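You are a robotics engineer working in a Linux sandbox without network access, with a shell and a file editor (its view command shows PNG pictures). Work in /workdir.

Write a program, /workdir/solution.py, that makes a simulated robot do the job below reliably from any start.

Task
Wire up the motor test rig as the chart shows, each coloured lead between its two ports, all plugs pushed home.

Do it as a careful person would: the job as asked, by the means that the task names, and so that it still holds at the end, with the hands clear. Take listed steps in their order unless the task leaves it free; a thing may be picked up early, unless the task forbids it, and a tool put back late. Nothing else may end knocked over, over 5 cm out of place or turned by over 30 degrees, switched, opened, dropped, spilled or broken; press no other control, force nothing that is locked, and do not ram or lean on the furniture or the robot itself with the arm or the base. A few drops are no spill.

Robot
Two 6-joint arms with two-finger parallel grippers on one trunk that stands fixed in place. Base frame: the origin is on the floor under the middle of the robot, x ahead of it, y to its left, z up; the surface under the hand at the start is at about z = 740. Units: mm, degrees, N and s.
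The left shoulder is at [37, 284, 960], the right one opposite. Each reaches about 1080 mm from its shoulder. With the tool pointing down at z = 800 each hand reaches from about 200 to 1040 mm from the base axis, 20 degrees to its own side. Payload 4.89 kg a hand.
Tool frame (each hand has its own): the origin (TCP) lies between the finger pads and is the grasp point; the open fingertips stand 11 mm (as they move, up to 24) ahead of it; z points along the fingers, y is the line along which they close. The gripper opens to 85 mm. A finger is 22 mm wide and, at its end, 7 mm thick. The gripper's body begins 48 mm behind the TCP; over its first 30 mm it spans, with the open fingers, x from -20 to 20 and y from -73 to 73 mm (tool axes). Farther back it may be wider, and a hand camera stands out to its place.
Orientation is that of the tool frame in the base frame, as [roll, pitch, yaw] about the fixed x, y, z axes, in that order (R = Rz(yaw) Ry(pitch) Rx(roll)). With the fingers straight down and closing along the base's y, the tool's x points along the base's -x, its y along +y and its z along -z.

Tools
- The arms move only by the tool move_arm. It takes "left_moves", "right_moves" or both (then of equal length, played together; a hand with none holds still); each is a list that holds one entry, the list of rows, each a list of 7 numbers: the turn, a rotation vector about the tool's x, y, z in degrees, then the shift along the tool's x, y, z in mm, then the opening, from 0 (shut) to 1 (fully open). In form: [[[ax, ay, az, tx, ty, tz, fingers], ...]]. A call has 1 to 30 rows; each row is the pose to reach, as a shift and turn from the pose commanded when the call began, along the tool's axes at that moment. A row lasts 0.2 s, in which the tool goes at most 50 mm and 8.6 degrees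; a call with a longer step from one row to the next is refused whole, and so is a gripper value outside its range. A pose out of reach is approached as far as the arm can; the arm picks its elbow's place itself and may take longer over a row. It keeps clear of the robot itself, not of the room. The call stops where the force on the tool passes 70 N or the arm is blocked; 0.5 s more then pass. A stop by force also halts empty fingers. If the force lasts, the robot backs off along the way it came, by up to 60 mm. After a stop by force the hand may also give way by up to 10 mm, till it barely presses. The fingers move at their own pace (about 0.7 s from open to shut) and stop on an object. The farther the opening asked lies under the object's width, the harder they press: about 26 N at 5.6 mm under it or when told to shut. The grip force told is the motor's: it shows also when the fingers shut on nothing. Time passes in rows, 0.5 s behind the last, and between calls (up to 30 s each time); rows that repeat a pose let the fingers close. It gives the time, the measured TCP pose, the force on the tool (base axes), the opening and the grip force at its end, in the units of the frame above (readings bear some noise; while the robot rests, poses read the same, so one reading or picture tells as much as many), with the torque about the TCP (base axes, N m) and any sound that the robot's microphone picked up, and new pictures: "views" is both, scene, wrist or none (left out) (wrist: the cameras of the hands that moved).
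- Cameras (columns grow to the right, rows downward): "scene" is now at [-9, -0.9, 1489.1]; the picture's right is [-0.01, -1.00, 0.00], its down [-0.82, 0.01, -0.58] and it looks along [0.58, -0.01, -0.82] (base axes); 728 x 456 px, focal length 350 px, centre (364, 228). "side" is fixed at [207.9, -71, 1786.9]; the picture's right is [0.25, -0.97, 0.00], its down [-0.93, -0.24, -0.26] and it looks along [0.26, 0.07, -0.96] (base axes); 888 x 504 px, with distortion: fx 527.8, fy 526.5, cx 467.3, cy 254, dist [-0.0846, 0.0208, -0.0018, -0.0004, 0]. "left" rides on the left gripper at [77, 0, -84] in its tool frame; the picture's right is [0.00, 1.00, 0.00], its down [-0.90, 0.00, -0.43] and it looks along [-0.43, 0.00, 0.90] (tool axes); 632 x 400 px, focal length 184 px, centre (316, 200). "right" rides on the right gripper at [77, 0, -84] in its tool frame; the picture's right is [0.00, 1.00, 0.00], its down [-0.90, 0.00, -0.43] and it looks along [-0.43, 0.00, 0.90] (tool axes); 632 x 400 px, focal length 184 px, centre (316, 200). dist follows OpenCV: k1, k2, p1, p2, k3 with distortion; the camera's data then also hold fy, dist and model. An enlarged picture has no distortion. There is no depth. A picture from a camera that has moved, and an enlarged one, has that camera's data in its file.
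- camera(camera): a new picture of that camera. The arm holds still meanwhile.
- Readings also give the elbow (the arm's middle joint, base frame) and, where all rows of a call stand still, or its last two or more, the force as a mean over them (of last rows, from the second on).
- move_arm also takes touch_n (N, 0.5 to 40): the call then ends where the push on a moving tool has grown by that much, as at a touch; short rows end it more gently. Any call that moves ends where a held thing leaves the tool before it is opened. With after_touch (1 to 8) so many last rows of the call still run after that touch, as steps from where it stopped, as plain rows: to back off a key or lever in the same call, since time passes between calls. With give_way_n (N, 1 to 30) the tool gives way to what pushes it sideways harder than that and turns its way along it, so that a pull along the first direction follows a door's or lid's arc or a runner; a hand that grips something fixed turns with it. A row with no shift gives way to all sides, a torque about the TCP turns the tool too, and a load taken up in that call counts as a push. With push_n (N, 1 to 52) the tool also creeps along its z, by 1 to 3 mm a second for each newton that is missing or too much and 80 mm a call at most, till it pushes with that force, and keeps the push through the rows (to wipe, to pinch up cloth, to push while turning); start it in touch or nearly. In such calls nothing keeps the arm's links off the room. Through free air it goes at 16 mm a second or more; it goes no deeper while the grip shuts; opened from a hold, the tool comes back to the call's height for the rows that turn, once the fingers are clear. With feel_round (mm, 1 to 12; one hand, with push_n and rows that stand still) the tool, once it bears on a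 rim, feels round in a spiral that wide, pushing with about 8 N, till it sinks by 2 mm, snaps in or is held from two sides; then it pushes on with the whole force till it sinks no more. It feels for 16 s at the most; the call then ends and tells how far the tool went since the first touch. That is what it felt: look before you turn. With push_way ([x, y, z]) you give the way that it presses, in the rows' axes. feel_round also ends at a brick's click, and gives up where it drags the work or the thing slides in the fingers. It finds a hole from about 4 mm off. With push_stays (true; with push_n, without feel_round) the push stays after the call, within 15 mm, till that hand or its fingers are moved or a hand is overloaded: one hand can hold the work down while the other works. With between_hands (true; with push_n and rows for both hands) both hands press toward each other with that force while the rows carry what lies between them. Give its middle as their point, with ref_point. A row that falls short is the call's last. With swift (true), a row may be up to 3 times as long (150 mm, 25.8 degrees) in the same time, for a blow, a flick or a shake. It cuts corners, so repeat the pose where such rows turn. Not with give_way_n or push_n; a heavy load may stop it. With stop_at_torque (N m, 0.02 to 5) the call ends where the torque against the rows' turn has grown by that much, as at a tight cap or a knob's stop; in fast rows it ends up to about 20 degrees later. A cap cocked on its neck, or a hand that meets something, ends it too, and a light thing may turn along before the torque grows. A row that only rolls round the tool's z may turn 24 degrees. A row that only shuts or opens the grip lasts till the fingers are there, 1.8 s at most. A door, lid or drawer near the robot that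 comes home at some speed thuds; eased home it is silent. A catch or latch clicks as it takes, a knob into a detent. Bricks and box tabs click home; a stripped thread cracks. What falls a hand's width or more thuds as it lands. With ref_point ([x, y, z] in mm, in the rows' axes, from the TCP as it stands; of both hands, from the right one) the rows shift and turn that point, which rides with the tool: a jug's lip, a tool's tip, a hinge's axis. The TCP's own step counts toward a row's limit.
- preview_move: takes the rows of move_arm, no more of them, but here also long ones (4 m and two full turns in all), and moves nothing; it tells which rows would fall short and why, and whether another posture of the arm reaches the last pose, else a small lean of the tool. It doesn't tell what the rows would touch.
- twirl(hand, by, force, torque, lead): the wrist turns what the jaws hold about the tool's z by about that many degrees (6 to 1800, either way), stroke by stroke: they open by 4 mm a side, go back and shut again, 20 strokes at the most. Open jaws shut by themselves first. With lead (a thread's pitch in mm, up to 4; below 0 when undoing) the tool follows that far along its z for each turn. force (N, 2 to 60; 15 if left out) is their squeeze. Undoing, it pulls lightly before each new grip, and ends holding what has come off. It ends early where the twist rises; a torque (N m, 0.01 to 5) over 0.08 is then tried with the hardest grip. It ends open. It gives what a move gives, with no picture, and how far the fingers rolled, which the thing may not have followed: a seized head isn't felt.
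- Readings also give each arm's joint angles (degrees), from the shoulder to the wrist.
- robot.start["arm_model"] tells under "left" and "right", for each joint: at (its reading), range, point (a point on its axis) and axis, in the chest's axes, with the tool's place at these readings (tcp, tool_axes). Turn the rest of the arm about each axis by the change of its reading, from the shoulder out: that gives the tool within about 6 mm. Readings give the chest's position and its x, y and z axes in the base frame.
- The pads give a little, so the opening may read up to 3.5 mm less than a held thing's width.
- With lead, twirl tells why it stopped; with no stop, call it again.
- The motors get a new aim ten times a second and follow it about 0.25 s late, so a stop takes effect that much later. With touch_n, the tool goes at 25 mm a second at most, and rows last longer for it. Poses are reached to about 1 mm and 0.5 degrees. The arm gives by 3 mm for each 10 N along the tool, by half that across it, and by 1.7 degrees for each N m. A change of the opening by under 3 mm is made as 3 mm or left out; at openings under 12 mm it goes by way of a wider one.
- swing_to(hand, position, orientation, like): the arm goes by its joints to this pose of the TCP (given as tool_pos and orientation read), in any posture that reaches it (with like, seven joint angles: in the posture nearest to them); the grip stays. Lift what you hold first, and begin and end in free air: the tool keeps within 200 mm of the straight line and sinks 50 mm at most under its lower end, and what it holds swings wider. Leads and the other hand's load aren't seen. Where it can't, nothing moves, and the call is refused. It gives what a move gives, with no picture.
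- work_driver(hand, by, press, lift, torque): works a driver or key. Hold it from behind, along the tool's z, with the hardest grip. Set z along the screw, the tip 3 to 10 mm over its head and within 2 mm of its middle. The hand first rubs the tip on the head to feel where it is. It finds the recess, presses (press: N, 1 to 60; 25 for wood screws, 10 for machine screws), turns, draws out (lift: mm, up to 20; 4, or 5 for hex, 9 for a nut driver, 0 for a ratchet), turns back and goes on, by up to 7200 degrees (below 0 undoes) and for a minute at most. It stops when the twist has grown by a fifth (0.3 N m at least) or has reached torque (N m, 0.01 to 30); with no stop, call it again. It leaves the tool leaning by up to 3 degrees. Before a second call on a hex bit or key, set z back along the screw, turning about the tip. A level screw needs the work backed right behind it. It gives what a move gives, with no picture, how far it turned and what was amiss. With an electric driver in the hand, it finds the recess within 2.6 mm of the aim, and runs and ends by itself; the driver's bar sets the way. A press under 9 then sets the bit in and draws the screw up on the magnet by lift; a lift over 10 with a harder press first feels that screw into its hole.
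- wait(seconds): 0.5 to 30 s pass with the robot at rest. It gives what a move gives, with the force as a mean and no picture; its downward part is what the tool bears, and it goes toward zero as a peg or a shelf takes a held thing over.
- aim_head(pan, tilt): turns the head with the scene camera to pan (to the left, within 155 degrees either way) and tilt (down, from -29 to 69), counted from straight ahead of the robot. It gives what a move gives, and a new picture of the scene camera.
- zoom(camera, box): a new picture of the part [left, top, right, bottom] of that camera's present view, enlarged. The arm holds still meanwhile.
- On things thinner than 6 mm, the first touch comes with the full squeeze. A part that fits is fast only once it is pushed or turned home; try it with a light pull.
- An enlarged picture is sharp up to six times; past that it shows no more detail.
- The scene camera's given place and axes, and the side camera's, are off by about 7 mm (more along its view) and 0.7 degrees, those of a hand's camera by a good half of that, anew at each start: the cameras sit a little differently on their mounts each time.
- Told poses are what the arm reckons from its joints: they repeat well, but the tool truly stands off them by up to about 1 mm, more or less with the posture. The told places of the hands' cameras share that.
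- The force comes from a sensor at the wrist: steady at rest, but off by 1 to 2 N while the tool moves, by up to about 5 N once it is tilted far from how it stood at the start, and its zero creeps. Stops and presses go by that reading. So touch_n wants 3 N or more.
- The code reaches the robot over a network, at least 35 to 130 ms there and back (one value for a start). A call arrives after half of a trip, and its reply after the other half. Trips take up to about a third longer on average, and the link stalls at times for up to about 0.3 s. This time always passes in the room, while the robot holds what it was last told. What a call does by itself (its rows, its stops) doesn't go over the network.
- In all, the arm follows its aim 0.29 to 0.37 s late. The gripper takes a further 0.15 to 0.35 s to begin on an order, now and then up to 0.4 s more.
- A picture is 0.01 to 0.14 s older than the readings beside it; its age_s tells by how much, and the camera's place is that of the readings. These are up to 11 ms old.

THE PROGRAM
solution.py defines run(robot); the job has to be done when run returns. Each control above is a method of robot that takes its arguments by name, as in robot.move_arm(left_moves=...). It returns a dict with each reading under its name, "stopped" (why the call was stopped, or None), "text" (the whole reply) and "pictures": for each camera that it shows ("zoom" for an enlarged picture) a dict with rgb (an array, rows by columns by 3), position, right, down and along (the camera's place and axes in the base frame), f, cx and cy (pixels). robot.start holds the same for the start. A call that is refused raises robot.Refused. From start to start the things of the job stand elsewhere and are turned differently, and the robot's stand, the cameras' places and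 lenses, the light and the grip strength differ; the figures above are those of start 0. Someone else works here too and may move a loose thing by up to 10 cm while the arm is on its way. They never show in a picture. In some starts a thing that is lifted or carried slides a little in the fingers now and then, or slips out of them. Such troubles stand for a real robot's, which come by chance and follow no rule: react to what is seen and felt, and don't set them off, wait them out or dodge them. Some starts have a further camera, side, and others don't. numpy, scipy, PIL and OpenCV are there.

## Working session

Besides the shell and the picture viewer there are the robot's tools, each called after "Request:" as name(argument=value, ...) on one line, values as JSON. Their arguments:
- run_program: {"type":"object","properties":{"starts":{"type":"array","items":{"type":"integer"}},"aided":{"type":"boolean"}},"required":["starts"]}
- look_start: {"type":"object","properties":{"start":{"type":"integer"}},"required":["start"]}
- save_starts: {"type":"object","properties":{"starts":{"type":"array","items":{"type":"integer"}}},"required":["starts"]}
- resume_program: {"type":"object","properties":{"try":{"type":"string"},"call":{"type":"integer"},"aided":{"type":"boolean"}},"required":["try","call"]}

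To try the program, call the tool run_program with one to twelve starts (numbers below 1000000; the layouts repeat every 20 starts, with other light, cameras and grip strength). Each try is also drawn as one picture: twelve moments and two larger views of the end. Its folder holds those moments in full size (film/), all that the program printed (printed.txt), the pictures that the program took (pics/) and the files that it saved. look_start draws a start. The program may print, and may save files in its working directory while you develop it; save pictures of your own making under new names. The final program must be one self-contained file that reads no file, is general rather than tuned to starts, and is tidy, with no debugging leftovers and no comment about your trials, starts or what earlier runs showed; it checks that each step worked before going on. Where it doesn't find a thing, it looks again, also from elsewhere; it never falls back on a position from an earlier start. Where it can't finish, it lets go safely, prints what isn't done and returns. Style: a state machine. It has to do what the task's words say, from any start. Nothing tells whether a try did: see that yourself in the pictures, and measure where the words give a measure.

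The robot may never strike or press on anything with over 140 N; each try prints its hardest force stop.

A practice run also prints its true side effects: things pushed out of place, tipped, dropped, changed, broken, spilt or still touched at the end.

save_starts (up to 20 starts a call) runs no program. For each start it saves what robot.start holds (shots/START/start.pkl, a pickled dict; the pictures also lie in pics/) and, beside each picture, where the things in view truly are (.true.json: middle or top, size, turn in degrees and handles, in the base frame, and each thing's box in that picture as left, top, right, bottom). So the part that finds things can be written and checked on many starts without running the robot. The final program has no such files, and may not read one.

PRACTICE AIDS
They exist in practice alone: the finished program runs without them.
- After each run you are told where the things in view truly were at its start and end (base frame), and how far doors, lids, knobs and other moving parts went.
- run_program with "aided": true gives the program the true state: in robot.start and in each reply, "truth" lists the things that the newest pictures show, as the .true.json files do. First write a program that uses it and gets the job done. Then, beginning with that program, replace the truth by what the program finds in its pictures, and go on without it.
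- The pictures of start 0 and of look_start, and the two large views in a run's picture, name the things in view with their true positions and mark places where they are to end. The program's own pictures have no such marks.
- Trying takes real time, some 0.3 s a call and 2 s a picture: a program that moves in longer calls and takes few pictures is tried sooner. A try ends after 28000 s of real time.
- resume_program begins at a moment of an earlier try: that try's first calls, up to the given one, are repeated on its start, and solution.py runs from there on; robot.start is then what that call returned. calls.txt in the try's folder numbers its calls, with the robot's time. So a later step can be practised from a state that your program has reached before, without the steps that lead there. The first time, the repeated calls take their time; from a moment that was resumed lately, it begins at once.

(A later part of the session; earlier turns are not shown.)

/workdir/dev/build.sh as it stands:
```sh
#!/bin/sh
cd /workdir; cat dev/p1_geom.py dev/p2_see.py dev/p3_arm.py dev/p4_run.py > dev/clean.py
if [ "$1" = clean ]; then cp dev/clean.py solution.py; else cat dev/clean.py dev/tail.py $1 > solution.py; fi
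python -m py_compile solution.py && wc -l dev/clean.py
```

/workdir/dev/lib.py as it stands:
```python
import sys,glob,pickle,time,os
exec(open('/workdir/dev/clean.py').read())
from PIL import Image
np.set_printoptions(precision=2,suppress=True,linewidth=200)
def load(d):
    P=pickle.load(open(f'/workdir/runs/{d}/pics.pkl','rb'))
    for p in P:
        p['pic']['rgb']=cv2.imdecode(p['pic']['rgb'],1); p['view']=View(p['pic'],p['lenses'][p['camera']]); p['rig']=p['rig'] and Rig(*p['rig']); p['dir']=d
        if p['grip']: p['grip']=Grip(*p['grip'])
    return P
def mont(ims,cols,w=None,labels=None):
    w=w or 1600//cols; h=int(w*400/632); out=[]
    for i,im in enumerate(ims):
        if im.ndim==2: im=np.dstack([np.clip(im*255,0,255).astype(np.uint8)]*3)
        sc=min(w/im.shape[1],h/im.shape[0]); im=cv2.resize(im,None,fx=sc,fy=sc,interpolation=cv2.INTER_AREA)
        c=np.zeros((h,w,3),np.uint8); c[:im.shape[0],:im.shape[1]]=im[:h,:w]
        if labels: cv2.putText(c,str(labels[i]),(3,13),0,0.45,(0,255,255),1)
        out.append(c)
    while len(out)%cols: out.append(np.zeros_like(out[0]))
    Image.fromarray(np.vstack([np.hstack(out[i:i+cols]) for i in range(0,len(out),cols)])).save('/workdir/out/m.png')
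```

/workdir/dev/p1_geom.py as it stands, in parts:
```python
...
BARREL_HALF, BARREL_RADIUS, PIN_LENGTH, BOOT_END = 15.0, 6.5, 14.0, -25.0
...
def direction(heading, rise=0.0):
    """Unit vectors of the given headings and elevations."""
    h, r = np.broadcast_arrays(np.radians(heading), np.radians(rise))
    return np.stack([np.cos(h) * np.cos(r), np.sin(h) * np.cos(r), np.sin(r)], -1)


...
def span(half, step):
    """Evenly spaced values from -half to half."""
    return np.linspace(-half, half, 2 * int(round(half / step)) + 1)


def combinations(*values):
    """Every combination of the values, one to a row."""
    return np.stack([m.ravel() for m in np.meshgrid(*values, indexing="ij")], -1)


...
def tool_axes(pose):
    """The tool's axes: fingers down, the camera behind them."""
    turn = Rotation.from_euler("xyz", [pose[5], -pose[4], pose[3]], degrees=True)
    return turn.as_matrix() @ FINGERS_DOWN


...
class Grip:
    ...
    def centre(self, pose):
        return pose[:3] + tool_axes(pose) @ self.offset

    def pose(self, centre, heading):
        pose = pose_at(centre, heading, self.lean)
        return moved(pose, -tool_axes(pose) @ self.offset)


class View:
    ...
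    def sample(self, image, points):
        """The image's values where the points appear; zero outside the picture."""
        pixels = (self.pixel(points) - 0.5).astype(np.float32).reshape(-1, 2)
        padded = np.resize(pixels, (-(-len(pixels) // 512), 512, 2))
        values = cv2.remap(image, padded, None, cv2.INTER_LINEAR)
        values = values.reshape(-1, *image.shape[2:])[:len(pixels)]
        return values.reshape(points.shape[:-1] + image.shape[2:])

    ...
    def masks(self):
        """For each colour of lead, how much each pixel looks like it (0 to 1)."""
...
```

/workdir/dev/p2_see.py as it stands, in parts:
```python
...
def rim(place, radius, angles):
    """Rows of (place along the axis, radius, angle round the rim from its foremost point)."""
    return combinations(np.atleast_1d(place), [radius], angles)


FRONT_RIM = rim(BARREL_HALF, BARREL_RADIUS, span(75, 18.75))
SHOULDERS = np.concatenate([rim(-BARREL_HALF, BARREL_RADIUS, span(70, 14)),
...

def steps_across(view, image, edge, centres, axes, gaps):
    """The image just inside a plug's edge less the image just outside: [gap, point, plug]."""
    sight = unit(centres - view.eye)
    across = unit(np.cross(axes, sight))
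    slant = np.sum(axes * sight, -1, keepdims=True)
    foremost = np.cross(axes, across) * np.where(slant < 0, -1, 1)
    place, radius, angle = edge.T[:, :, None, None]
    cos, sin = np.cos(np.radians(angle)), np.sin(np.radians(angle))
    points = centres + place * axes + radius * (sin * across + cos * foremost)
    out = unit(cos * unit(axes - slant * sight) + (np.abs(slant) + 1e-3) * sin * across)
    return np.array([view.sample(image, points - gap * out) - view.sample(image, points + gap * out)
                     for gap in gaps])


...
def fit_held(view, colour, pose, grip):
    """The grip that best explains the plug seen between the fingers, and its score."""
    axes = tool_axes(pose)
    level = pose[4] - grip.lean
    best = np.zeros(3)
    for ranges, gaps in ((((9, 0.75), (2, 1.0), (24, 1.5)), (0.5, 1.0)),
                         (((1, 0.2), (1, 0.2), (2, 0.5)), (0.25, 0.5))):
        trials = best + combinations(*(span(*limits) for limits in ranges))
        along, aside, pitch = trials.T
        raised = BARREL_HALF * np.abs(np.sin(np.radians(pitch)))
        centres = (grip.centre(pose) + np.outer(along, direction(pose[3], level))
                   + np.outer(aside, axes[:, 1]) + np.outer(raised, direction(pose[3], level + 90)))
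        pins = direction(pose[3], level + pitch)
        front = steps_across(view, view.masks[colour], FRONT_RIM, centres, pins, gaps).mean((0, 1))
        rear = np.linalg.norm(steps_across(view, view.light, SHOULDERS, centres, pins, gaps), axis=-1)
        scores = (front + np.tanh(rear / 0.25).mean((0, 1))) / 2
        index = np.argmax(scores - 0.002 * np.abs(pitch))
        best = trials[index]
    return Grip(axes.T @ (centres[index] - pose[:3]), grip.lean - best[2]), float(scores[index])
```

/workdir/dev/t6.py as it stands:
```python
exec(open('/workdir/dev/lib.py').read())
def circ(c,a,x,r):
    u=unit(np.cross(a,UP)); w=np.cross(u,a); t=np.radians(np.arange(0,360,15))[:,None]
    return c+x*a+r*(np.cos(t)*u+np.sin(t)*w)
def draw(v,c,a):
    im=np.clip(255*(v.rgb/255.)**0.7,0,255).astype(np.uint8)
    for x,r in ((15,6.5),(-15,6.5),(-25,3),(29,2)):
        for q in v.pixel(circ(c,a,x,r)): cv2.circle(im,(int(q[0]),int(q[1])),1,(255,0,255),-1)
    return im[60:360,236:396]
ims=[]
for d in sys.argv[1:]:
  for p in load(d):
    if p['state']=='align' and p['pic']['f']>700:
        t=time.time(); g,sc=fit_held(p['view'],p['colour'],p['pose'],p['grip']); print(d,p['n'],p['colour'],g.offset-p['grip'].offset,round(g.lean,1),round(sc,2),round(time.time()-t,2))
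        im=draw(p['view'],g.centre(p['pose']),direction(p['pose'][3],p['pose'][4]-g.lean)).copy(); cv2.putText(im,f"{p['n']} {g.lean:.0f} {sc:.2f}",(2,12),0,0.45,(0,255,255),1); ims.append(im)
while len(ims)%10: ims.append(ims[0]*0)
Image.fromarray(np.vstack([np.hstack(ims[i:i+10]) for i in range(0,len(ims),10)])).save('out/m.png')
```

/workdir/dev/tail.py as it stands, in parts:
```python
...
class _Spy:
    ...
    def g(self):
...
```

```bash
cd /workdir && grep -h -E "rig \[|job|held |push|SETB|feel" runs/011_start7/log.txt | cut -c1-170 | sed 's/rig \[[^]]*\]//' | grep -v "arm stopped" | tail -32; grep -h "touch_n': 24" runs/011_start*/log.txt | cut -c1-190 | head -24; python dev/t6.py 011_start0 011_start3 011_start7 > /dev/null
```

```text
   held [-1.2 -0.4 22.4] 16.0 score 0.83
   push (9, 10) depth 7.5 
   push (21.0, 24) depth 13.5 snap
    r(262,55,-25|0.93) r(306,33,-26|0.93) g(-258,108,-21|0.96) b(26,128,73|0.84)
   job blue 5 None  [ 25.8 128.3 746.5]
   held [-1.8 -0.4 21.9] 15.5 score 0.84
   push (9, 10) depth 7.3 
   push (21.0, 24) depth 13.9 snap
    r(306,33,-26|0.93) r(262,55,-25|0.93) g(-258,108,-21|0.96)
   job green 6 None fly [-257.6  108.4  746.5]
   held [-0.4 -0.4 21.1] 19.5 score 0.74
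   push (9, 10) depth 5.6 
   push (21.0, 24) depth 8.4 
    r(306,33,-26|0.94) r(261,55,-25|0.93) g(104,166,85|0.91)
   job green 3 None  [103.7 166.3 746.5]
   held [-1.6 -0.6 21.2] 15.5 score 0.83
   push (9, 10) depth 7.6 
   push (21.0, 24) depth 14.4 snap
    r(261,55,-25|0.93) r(306,33,-26|0.93)
   job red 4 None  [261.5  54.7 746.5]
    r(262,55,-25|0.93) r(306,33,-26|0.93)
   job red 4 None  [261.7  54.9 746.5]
   held [-1.2 -0.2 21.6] 15.5 score 0.85
   push (9, 10) depth 7.9 
   push (21.0, 24) depth 14.1 snap
    r(199,118,68|0.92)
   job red 1 None  [198.9 118.1 746.5]
   held [-2.1 -0.6 21.7] 15.0 score 0.86
   push (9, 10) depth 7.9 
   push (21.0, 24) depth 14.6 snap
   
SETBACK no yellow plug can be taken
  #52 t=92.9 r n=7 {'touch_n': 24} [-200.8   21.1  802.5] F [-22.0, -0.5, 3.0] w 13.7 26.0  ['heard: snap']
  #77 t=136.8 r n=7 {'touch_n': 24} [-110.7   20.7  802.4] F [-25.1, -2.8, 4.5] w 13.7 25.8  ['heard: snap']
  #102 t=183.0 r n=7 {'touch_n': 24} [-161.1   22.1  802.2] F [-22.6, 0.6, 2.0] w 13.7 26.0  ['heard: snap']
  #124 t=219.8 r n=7 {'touch_n': 24} [-20.9  21.6 801.7] F [-24.4, -0.5, 3.3] w 13.7 25.6  ['heard: snap']
  #154 t=278.2 r n=8 {'touch_n': 24} [-71.2  19.3 803.4] F [7.2, 0.2, -3.2] w 13.7 26.2 stopped in row 7 (right hand): the force on the tool changed by as much as was asked; the commanded po
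  #220 t=396.7 l n=7 {'touch_n': 24} [ 68.8  21.2 802.1] F [-24.5, 0.9, 3.2] w 14.1 25.9  ['heard: snap']
  #245 t=440.4 l n=7 {'touch_n': 24} [ 18.5  22.3 801.7] F [-24.8, 4.9, 2.9] w 13.7 25.6  ['heard: snap']
  #266 t=476.3 l n=7 {'touch_n': 24} [158.8  20.7 802. ] F [-21.5, 1.6, 3.5] w 13.7 26.2  ['heard: snap']
  #52 t=94.1 r n=7 {'touch_n': 24} [-199.9   21.6  802.5] F [-18.7, -3.8, 4.1] w 13.6 35.3  ['heard: snap']
  #80 t=143.4 r n=7 {'touch_n': 24} [-109.8   22.6  802.8] F [-19.4, -4.4, 3.1] w 13.6 36.2  ['heard: snap']
  #100 t=178.4 r n=7 {'touch_n': 24} [-159.9   16.9  801.9] F [-19.5, -4.3, 2.6] w 13.6 36.1  ['heard: snap']
  #124 t=218.8 r n=7 {'touch_n': 24} [-20.5  21.8 801. ] F [4.9, 1.0, -2.1] w 13.6 35.6 stopped in row 7 (right hand): the force on the tool changed by as much as was asked; the commanded po
  #145 t=261.3 r n=7 {'touch_n': 24} [-70.4  23.7 802.8] F [-19.8, -4.4, 3.6] w 13.6 35.8  ['heard: snap']
  #165 t=297.3 l n=7 {'touch_n': 24} [ 69.5  21.3 802.4] F [-21.5, 0.4, 2.6] w 13.6 35.8  ['heard: snap']
  #191 t=347.3 r n=8 {'touch_n': 24} [ 19.3  17.9 805. ] F [-3.8, 0.0, 0.7] w 13.6 35.8 stopped in row 8 (right hand): the force on the tool changed by as much as was asked; the commanded po
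  #217 t=397.5 l n=7 {'touch_n': 24} [160.   22.6 802.2] F [-27.0, -0.4, 4.3] w 13.6 35.6  ['heard: snap']
  #52 t=100.2 r n=7 {'touch_n': 24} [-199.6   22.3  802.5] F [-24.8, -8.7, 4.2] w 13.7 25.2  ['heard: snap']
  #73 t=138.2 r n=8 {'touch_n': 24} [-109.4   19.9  803.3] F [-27.3, -8.7, 5.3] w 13.7 24.8  ['heard: snap']
  #94 t=177.9 r n=7 {'touch_n': 24} [-159.3   22.2  803.5] F [-24.6, -8.1, 5.7] w 13.7 24.7  ['heard: snap']
  #116 t=217.2 l n=7 {'touch_n': 24} [-20.2  21.5 802.6] F [-27.3, 0.3, 3.4] w 13.7 24.9  ['heard: snap']
  #138 t=263.4 r n=8 {'touch_n': 24} [-69.4  27.  801. ] F [0.9, -1.4, 0.4] w 13.7 24.9 stopped in row 8 (right hand): the force on the tool changed by as much as was asked; the commanded po
  #159 t=301.7 l n=7 {'touch_n': 24} [ 70.2  21.  802. ] F [-23.8, -1.8, 3.5] w 13.7 24.7  ['heard: snap']
  #184 t=349.4 l n=7 {'touch_n': 24} [ 19.8  20.8 802.4] F [-23.9, 2.4, 2.7] w 13.7 25.6  ['heard: snap']
  #205 t=387.2 l n=7 {'touch_n': 24} [160.1  20.9 802. ] F [-23.8, -1.5, 3.7] w 13.7 24.8  ['heard: snap']
```

View /workdir/out/m.png

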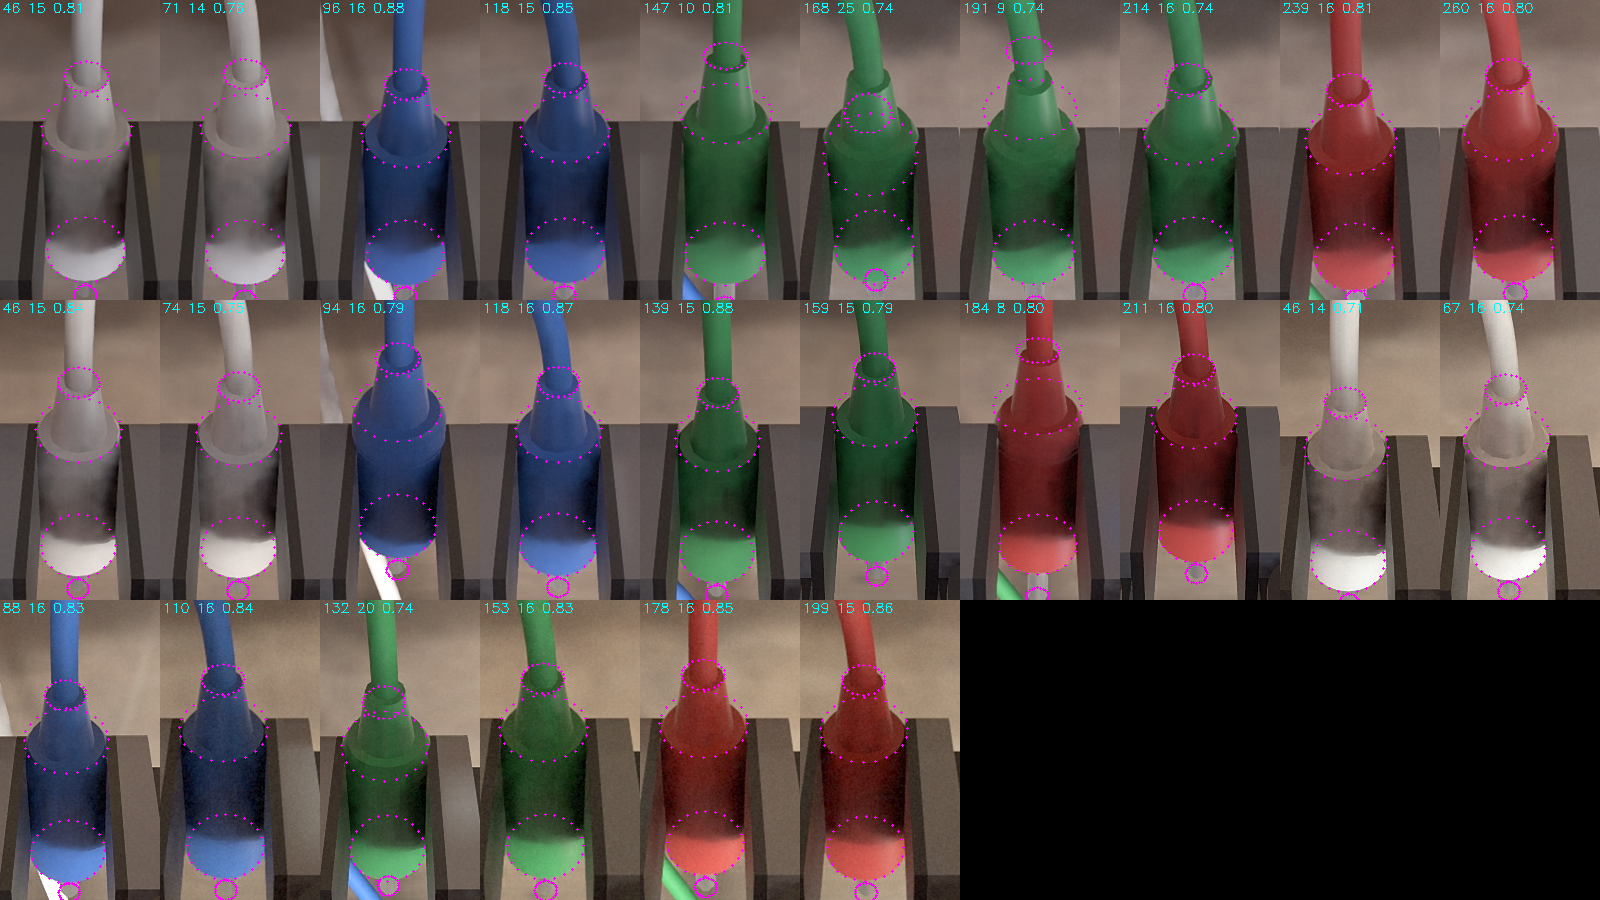

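```bash
cd /workdir && python - <<'E'
s=open('dev/p2_see.py').read()
a=s.index('FRONT_RIM ='); b=s.index('def steps_across')
s=s[:a]+'''SIDES = (-90, 90)
FRONT_RIM = rim(BARREL_HALF, BARREL_RADIUS, span(75, 18.75))
REAR_OUTLINE = np.concatenate([
    rim(-BARREL_HALF, BARREL_RADIUS, (-128, -116, -104, 104, 116, 128)), rim(-21.5, 3.55, SIDES),
    rim(BOOT_END, 3.0, (-115, -90, 90, 115)), rim((-29, -31), 1.9, SIDES)])
OUTLINE = np.concatenate([FRONT_RIM, rim(span(12, 6), BARREL_RADIUS, SIDES), REAR_OUTLINE])
SHOULDERS = np.concatenate([rim(-BARREL_HALF, BARREL_RADIUS, span(54, 13.5)),
                            rim(-BARREL_HALF, 4.6, span(60, 30)), rim(BOOT_END, 3.0, span(50, 25))])


'''+s[b:]
a=s.index('        front = steps_across'); b=s.index('        index = np.argmax(scores')
s=s[:a]+'''        painted = [steps_across(view, view.masks[colour], edge, centres, pins, gaps)
                   for edge in (FRONT_RIM, REAR_OUTLINE)]
        creased = [np.linalg.norm(steps_across(view, view.light, edge, centres, pins, gaps), axis=-1)
                   for edge in (SHOULDERS, REAR_OUTLINE)]
        scores = np.mean([part.mean((0, 1)) for part in painted + [np.tanh(4 * c) for c in creased]], 0)
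'''+s[b:]
open('dev/p2_see.py','w').write(s)
E
dev/build.sh; python dev/t6.py 010_start3 010_start7 011_start0 011_start3 011_start7 | awk '{print $1,$2,$3,$(NF-2),$(NF-1)}' | paste - - - ; cp out/m.png out/m1.png; python - <<'E'
exec(open('/workdir/dev/lib.py').read())
ims=[];lab=[]
for d in ('011_start0','011_start3','011_start7'):
    L=[p for p in load(d) if p['state']=='look']
    for p in (L[1],L[-1]): ims.append(p['pic']['rgb']); lab.append(f"{d} {p['n']}")
mont(ims,2,728,lab)
E
```

```text
1006 dev/clean.py
010_start3 57 white 15.0 0.62	010_start3 77 white 15.0 0.64	010_start3 95 white 19.0 0.61
010_start3 113 white 20.5 0.69	010_start3 133 white 21.0 0.71	010_start3 153 white 23.0 0.72
010_start3 173 white 25.0 0.74	010_start3 193 white 25.0 0.72	010_start7 46 white 15.5 0.59
010_start7 64 white 15.0 0.58	010_start7 82 white 18.0 0.58	010_start7 100 white 20.5 0.61
010_start7 118 white 23.0 0.58	010_start7 136 white 24.0 0.62	010_start7 154 white 25.0 0.64
010_start7 172 white 25.0 0.62	010_start7 190 white 25.0 0.63	011_start0 46 white 15.0 0.64
011_start0 71 white 13.5 0.61	011_start0 96 blue 19.5 0.84	011_start0 118 blue 19.5 0.84
011_start0 147 green 14.0 0.79	011_start0 168 green 19.5 0.81	011_start0 191 green 19.0 0.79
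011_start0 214 green 19.5 0.79	011_start0 239 red 18.5 0.83	011_start0 260 red 19.0 0.81
011_start3 46 white 15.0 0.63	011_start3 74 white 15.0 0.61	011_start3 94 blue 16.5 0.7
011_start3 118 blue 20.0 0.82	011_start3 139 green 19.5 0.84	011_start3 159 green 19.5 0.82
011_start3 184 red 13.0 0.77	011_start3 211 red 19.5 0.82	011_start7 46 white 15.0 0.56
011_start7 67 white 15.5 0.56	011_start7 88 blue 19.5 0.77	011_start7 110 blue 20.0 0.78
011_start7 132 green 19.5 0.8	011_start7 153 green 18.5 0.81	011_start7 178 red 18.5 0.84
011_start7 199 red 19.0 0.88		
```

View /workdir/out/m.png

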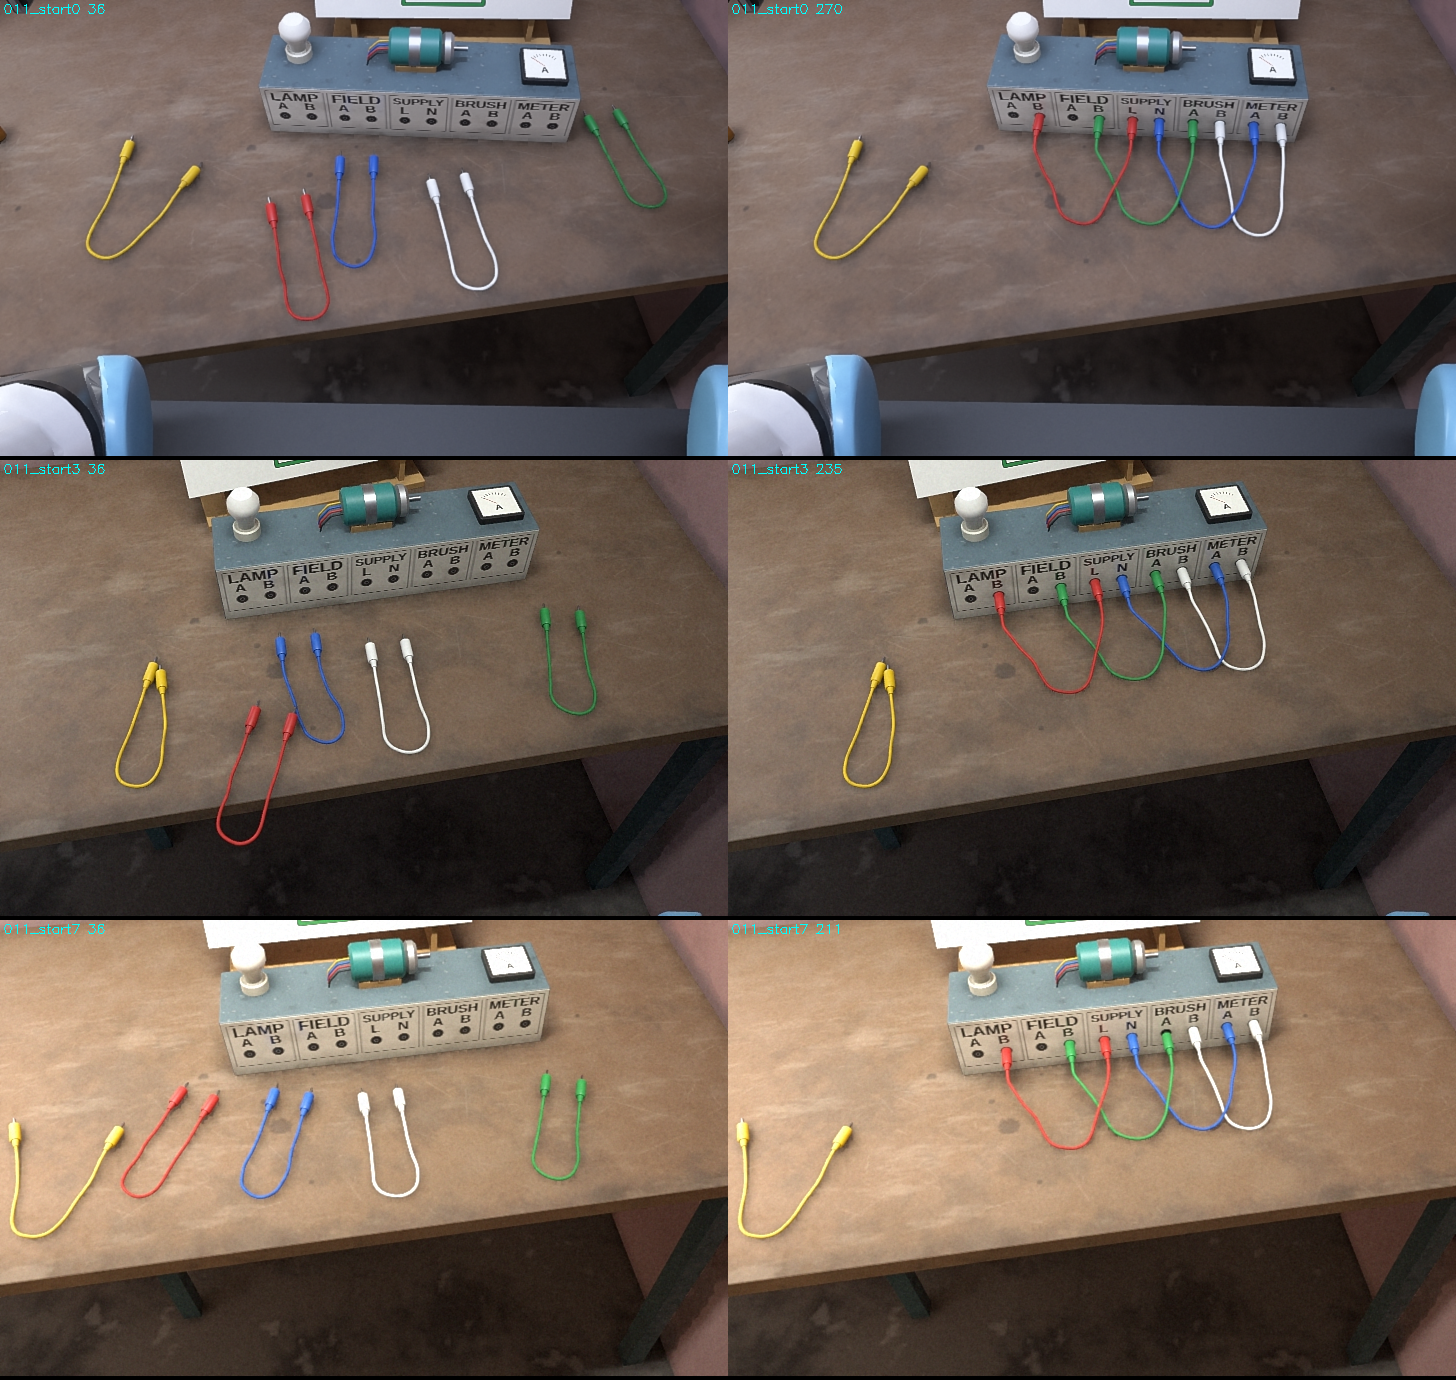

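```bash
cd /workdir && cat > dev/t7.py <<'E'
exec(open('/workdir/dev/lib.py').read())
good={'011_start0':(96,118,214,239,260),'011_start3':(118,139,159,211),'011_start7':(88,110,153,178,199)}
acc=[];wid=[]
xs=np.arange(-34,-10,0.25)
for d,ns in good.items():
  for p in load(d):
    if p['n'] in ns:
        v=p['view']; pose=p['pose']; g=p['grip']; a=direction(pose[3],pose[4]-15); y=tool_axes(pose)[:,1]
        tr=combinations(span(6,.1),span(2,.1)); C=g.centre(pose)+np.outer(tr[:,0],a)+np.outer(tr[:,1],y); A=np.tile(a,(len(C),1))
        sc=steps_across(v,v.masks[p['colour']],FRONT_RIM,C,A,(.25,.5)).mean((0,1))+steps_across(v,v.masks[p['colour']],rim(-21,3.9,SIDES),C,A,(.25,.5,1)).mean((0,1))*0.3; c=C[sc.argmax()]
        ys=span(9,.05); pts=c+xs[:,None,None]*a+ys[None,:,None]*y
        wid.append((v.sample(v.masks[p['colour']],pts)).sum(1)*.05/2)
        row=[]
        for r in(6.5,4.6,3.0):
            row.append([np.linalg.norm(steps_across(v,v.light,rim(x,r,span(40,10)),c[None],a[None],(.25,)),axis=-1).mean() for x in xs])
        acc.append(row)
acc=np.mean(acc,0); wid=np.median(wid,0)
for i,x in enumerate(xs):
    if i%2==0: print(x,round(wid[i],2),acc[:,i])
E
python dev/t7.py; python - <<'E'
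exec(open('/workdir/dev/lib.py').read())
p=[p for p in load('011_start7') if p['n']==211][0]; v=p['view']
print(v.rgb[212,4:28].T); print(v.rgb[216,104:128].T)
E
```

```text
-34.0 1.97 [0.06 0.15 0.18]
-33.5 1.96 [0.07 0.13 0.2 ]
-33.0 1.96 [0.06 0.13 0.21]
-32.5 1.95 [0.07 0.13 0.22]
-32.0 1.94 [0.17 0.12 0.24]
-31.5 1.91 [0.21 0.12 0.25]
-31.0 1.92 [0.08 0.12 0.25]
-30.5 1.92 [0.08 0.09 0.26]
-30.0 1.9 [0.11 0.14 0.27]
-29.5 1.91 [0.16 0.18 0.27]
-29.0 1.89 [0.17 0.1  0.25]
-28.5 1.9 [0.18 0.15 0.15]
-28.0 1.9 [0.19 0.23 0.15]
-27.5 1.89 [0.1  0.34 0.13]
-27.0 1.87 [0.09 0.31 0.17]
-26.5 1.91 [0.1  0.39 0.22]
-26.0 2.13 [0.11 0.34 0.3 ]
-25.5 2.48 [0.1  0.16 0.19]
-25.0 2.67 [0.1  0.14 0.17]
-24.5 2.81 [0.08 0.13 0.43]
-24.0 2.9 [0.09 0.11 0.2 ]
-23.5 2.92 [0.17 0.11 0.07]
-23.0 2.96 [0.17 0.1  0.07]
-22.5 2.97 [0.11 0.08 0.07]
-22.0 3.04 [0.12 0.09 0.07]
-21.5 3.14 [0.12 0.08 0.08]
-21.0 3.21 [0.11 0.09 0.08]
-20.5 3.29 [0.13 0.08 0.07]
-20.0 3.36 [0.14 0.09 0.07]
-19.5 3.44 [0.13 0.09 0.07]
-19.0 3.55 [0.13 0.09 0.08]
-18.5 3.77 [0.12 0.08 0.07]
-18.0 4.33 [0.13 0.11 0.08]
-17.5 4.75 [0.14 0.1  0.08]
-17.0 5.07 [0.17 0.09 0.07]
-16.5 5.37 [0.09 0.1  0.08]
-16.0 5.66 [0.11 0.11 0.1 ]
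-15.5 5.97 [0.23 0.11 0.1 ]
-15.0 6.15 [0.43 0.19 0.08]
-14.5 6.22 [0.25 0.21 0.09]
-14.0 6.27 [0.13 0.1  0.12]
-13.5 6.32 [0.14 0.09 0.12]
-13.0 6.34 [0.14 0.14 0.15]
-12.5 6.35 [0.16 0.26 0.17]
-12.0 6.34 [0.15 0.18 0.09]
-11.5 6.35 [0.15 0.09 0.09]
-11.0 6.42 [0.16 0.1  0.13]
-10.5 6.47 [0.16 0.11 0.21]
[[222 222 221 217 221 255 255 255 255 253 254 254 255 255 253 236 193 149 143 151 160 173 186 199]
 [185 183 181 181 195 253 255 255 255 251 255 251 254 248 226 197 151 111 114 123 131 142 152 164]
 [153 150 148 141 138 176 178 189 194 187 172 150 126 100  72  60  57  61  84  96 104 112 122 136]]
[[205 203 198 210 255 255 255 252 255 255 255 255 255 255 245 213 171 125 113 111 125 146 166 174]
 [170 170 167 185 252 255 255 253 255 255 254 251 238 223 200 166 128  88  83  85  96 114 134 143]
 [135 135 125 132 192 199 195 181 171 156 132 109  82  62  48  35  32  27  48  63  76  91 107 111]]
```

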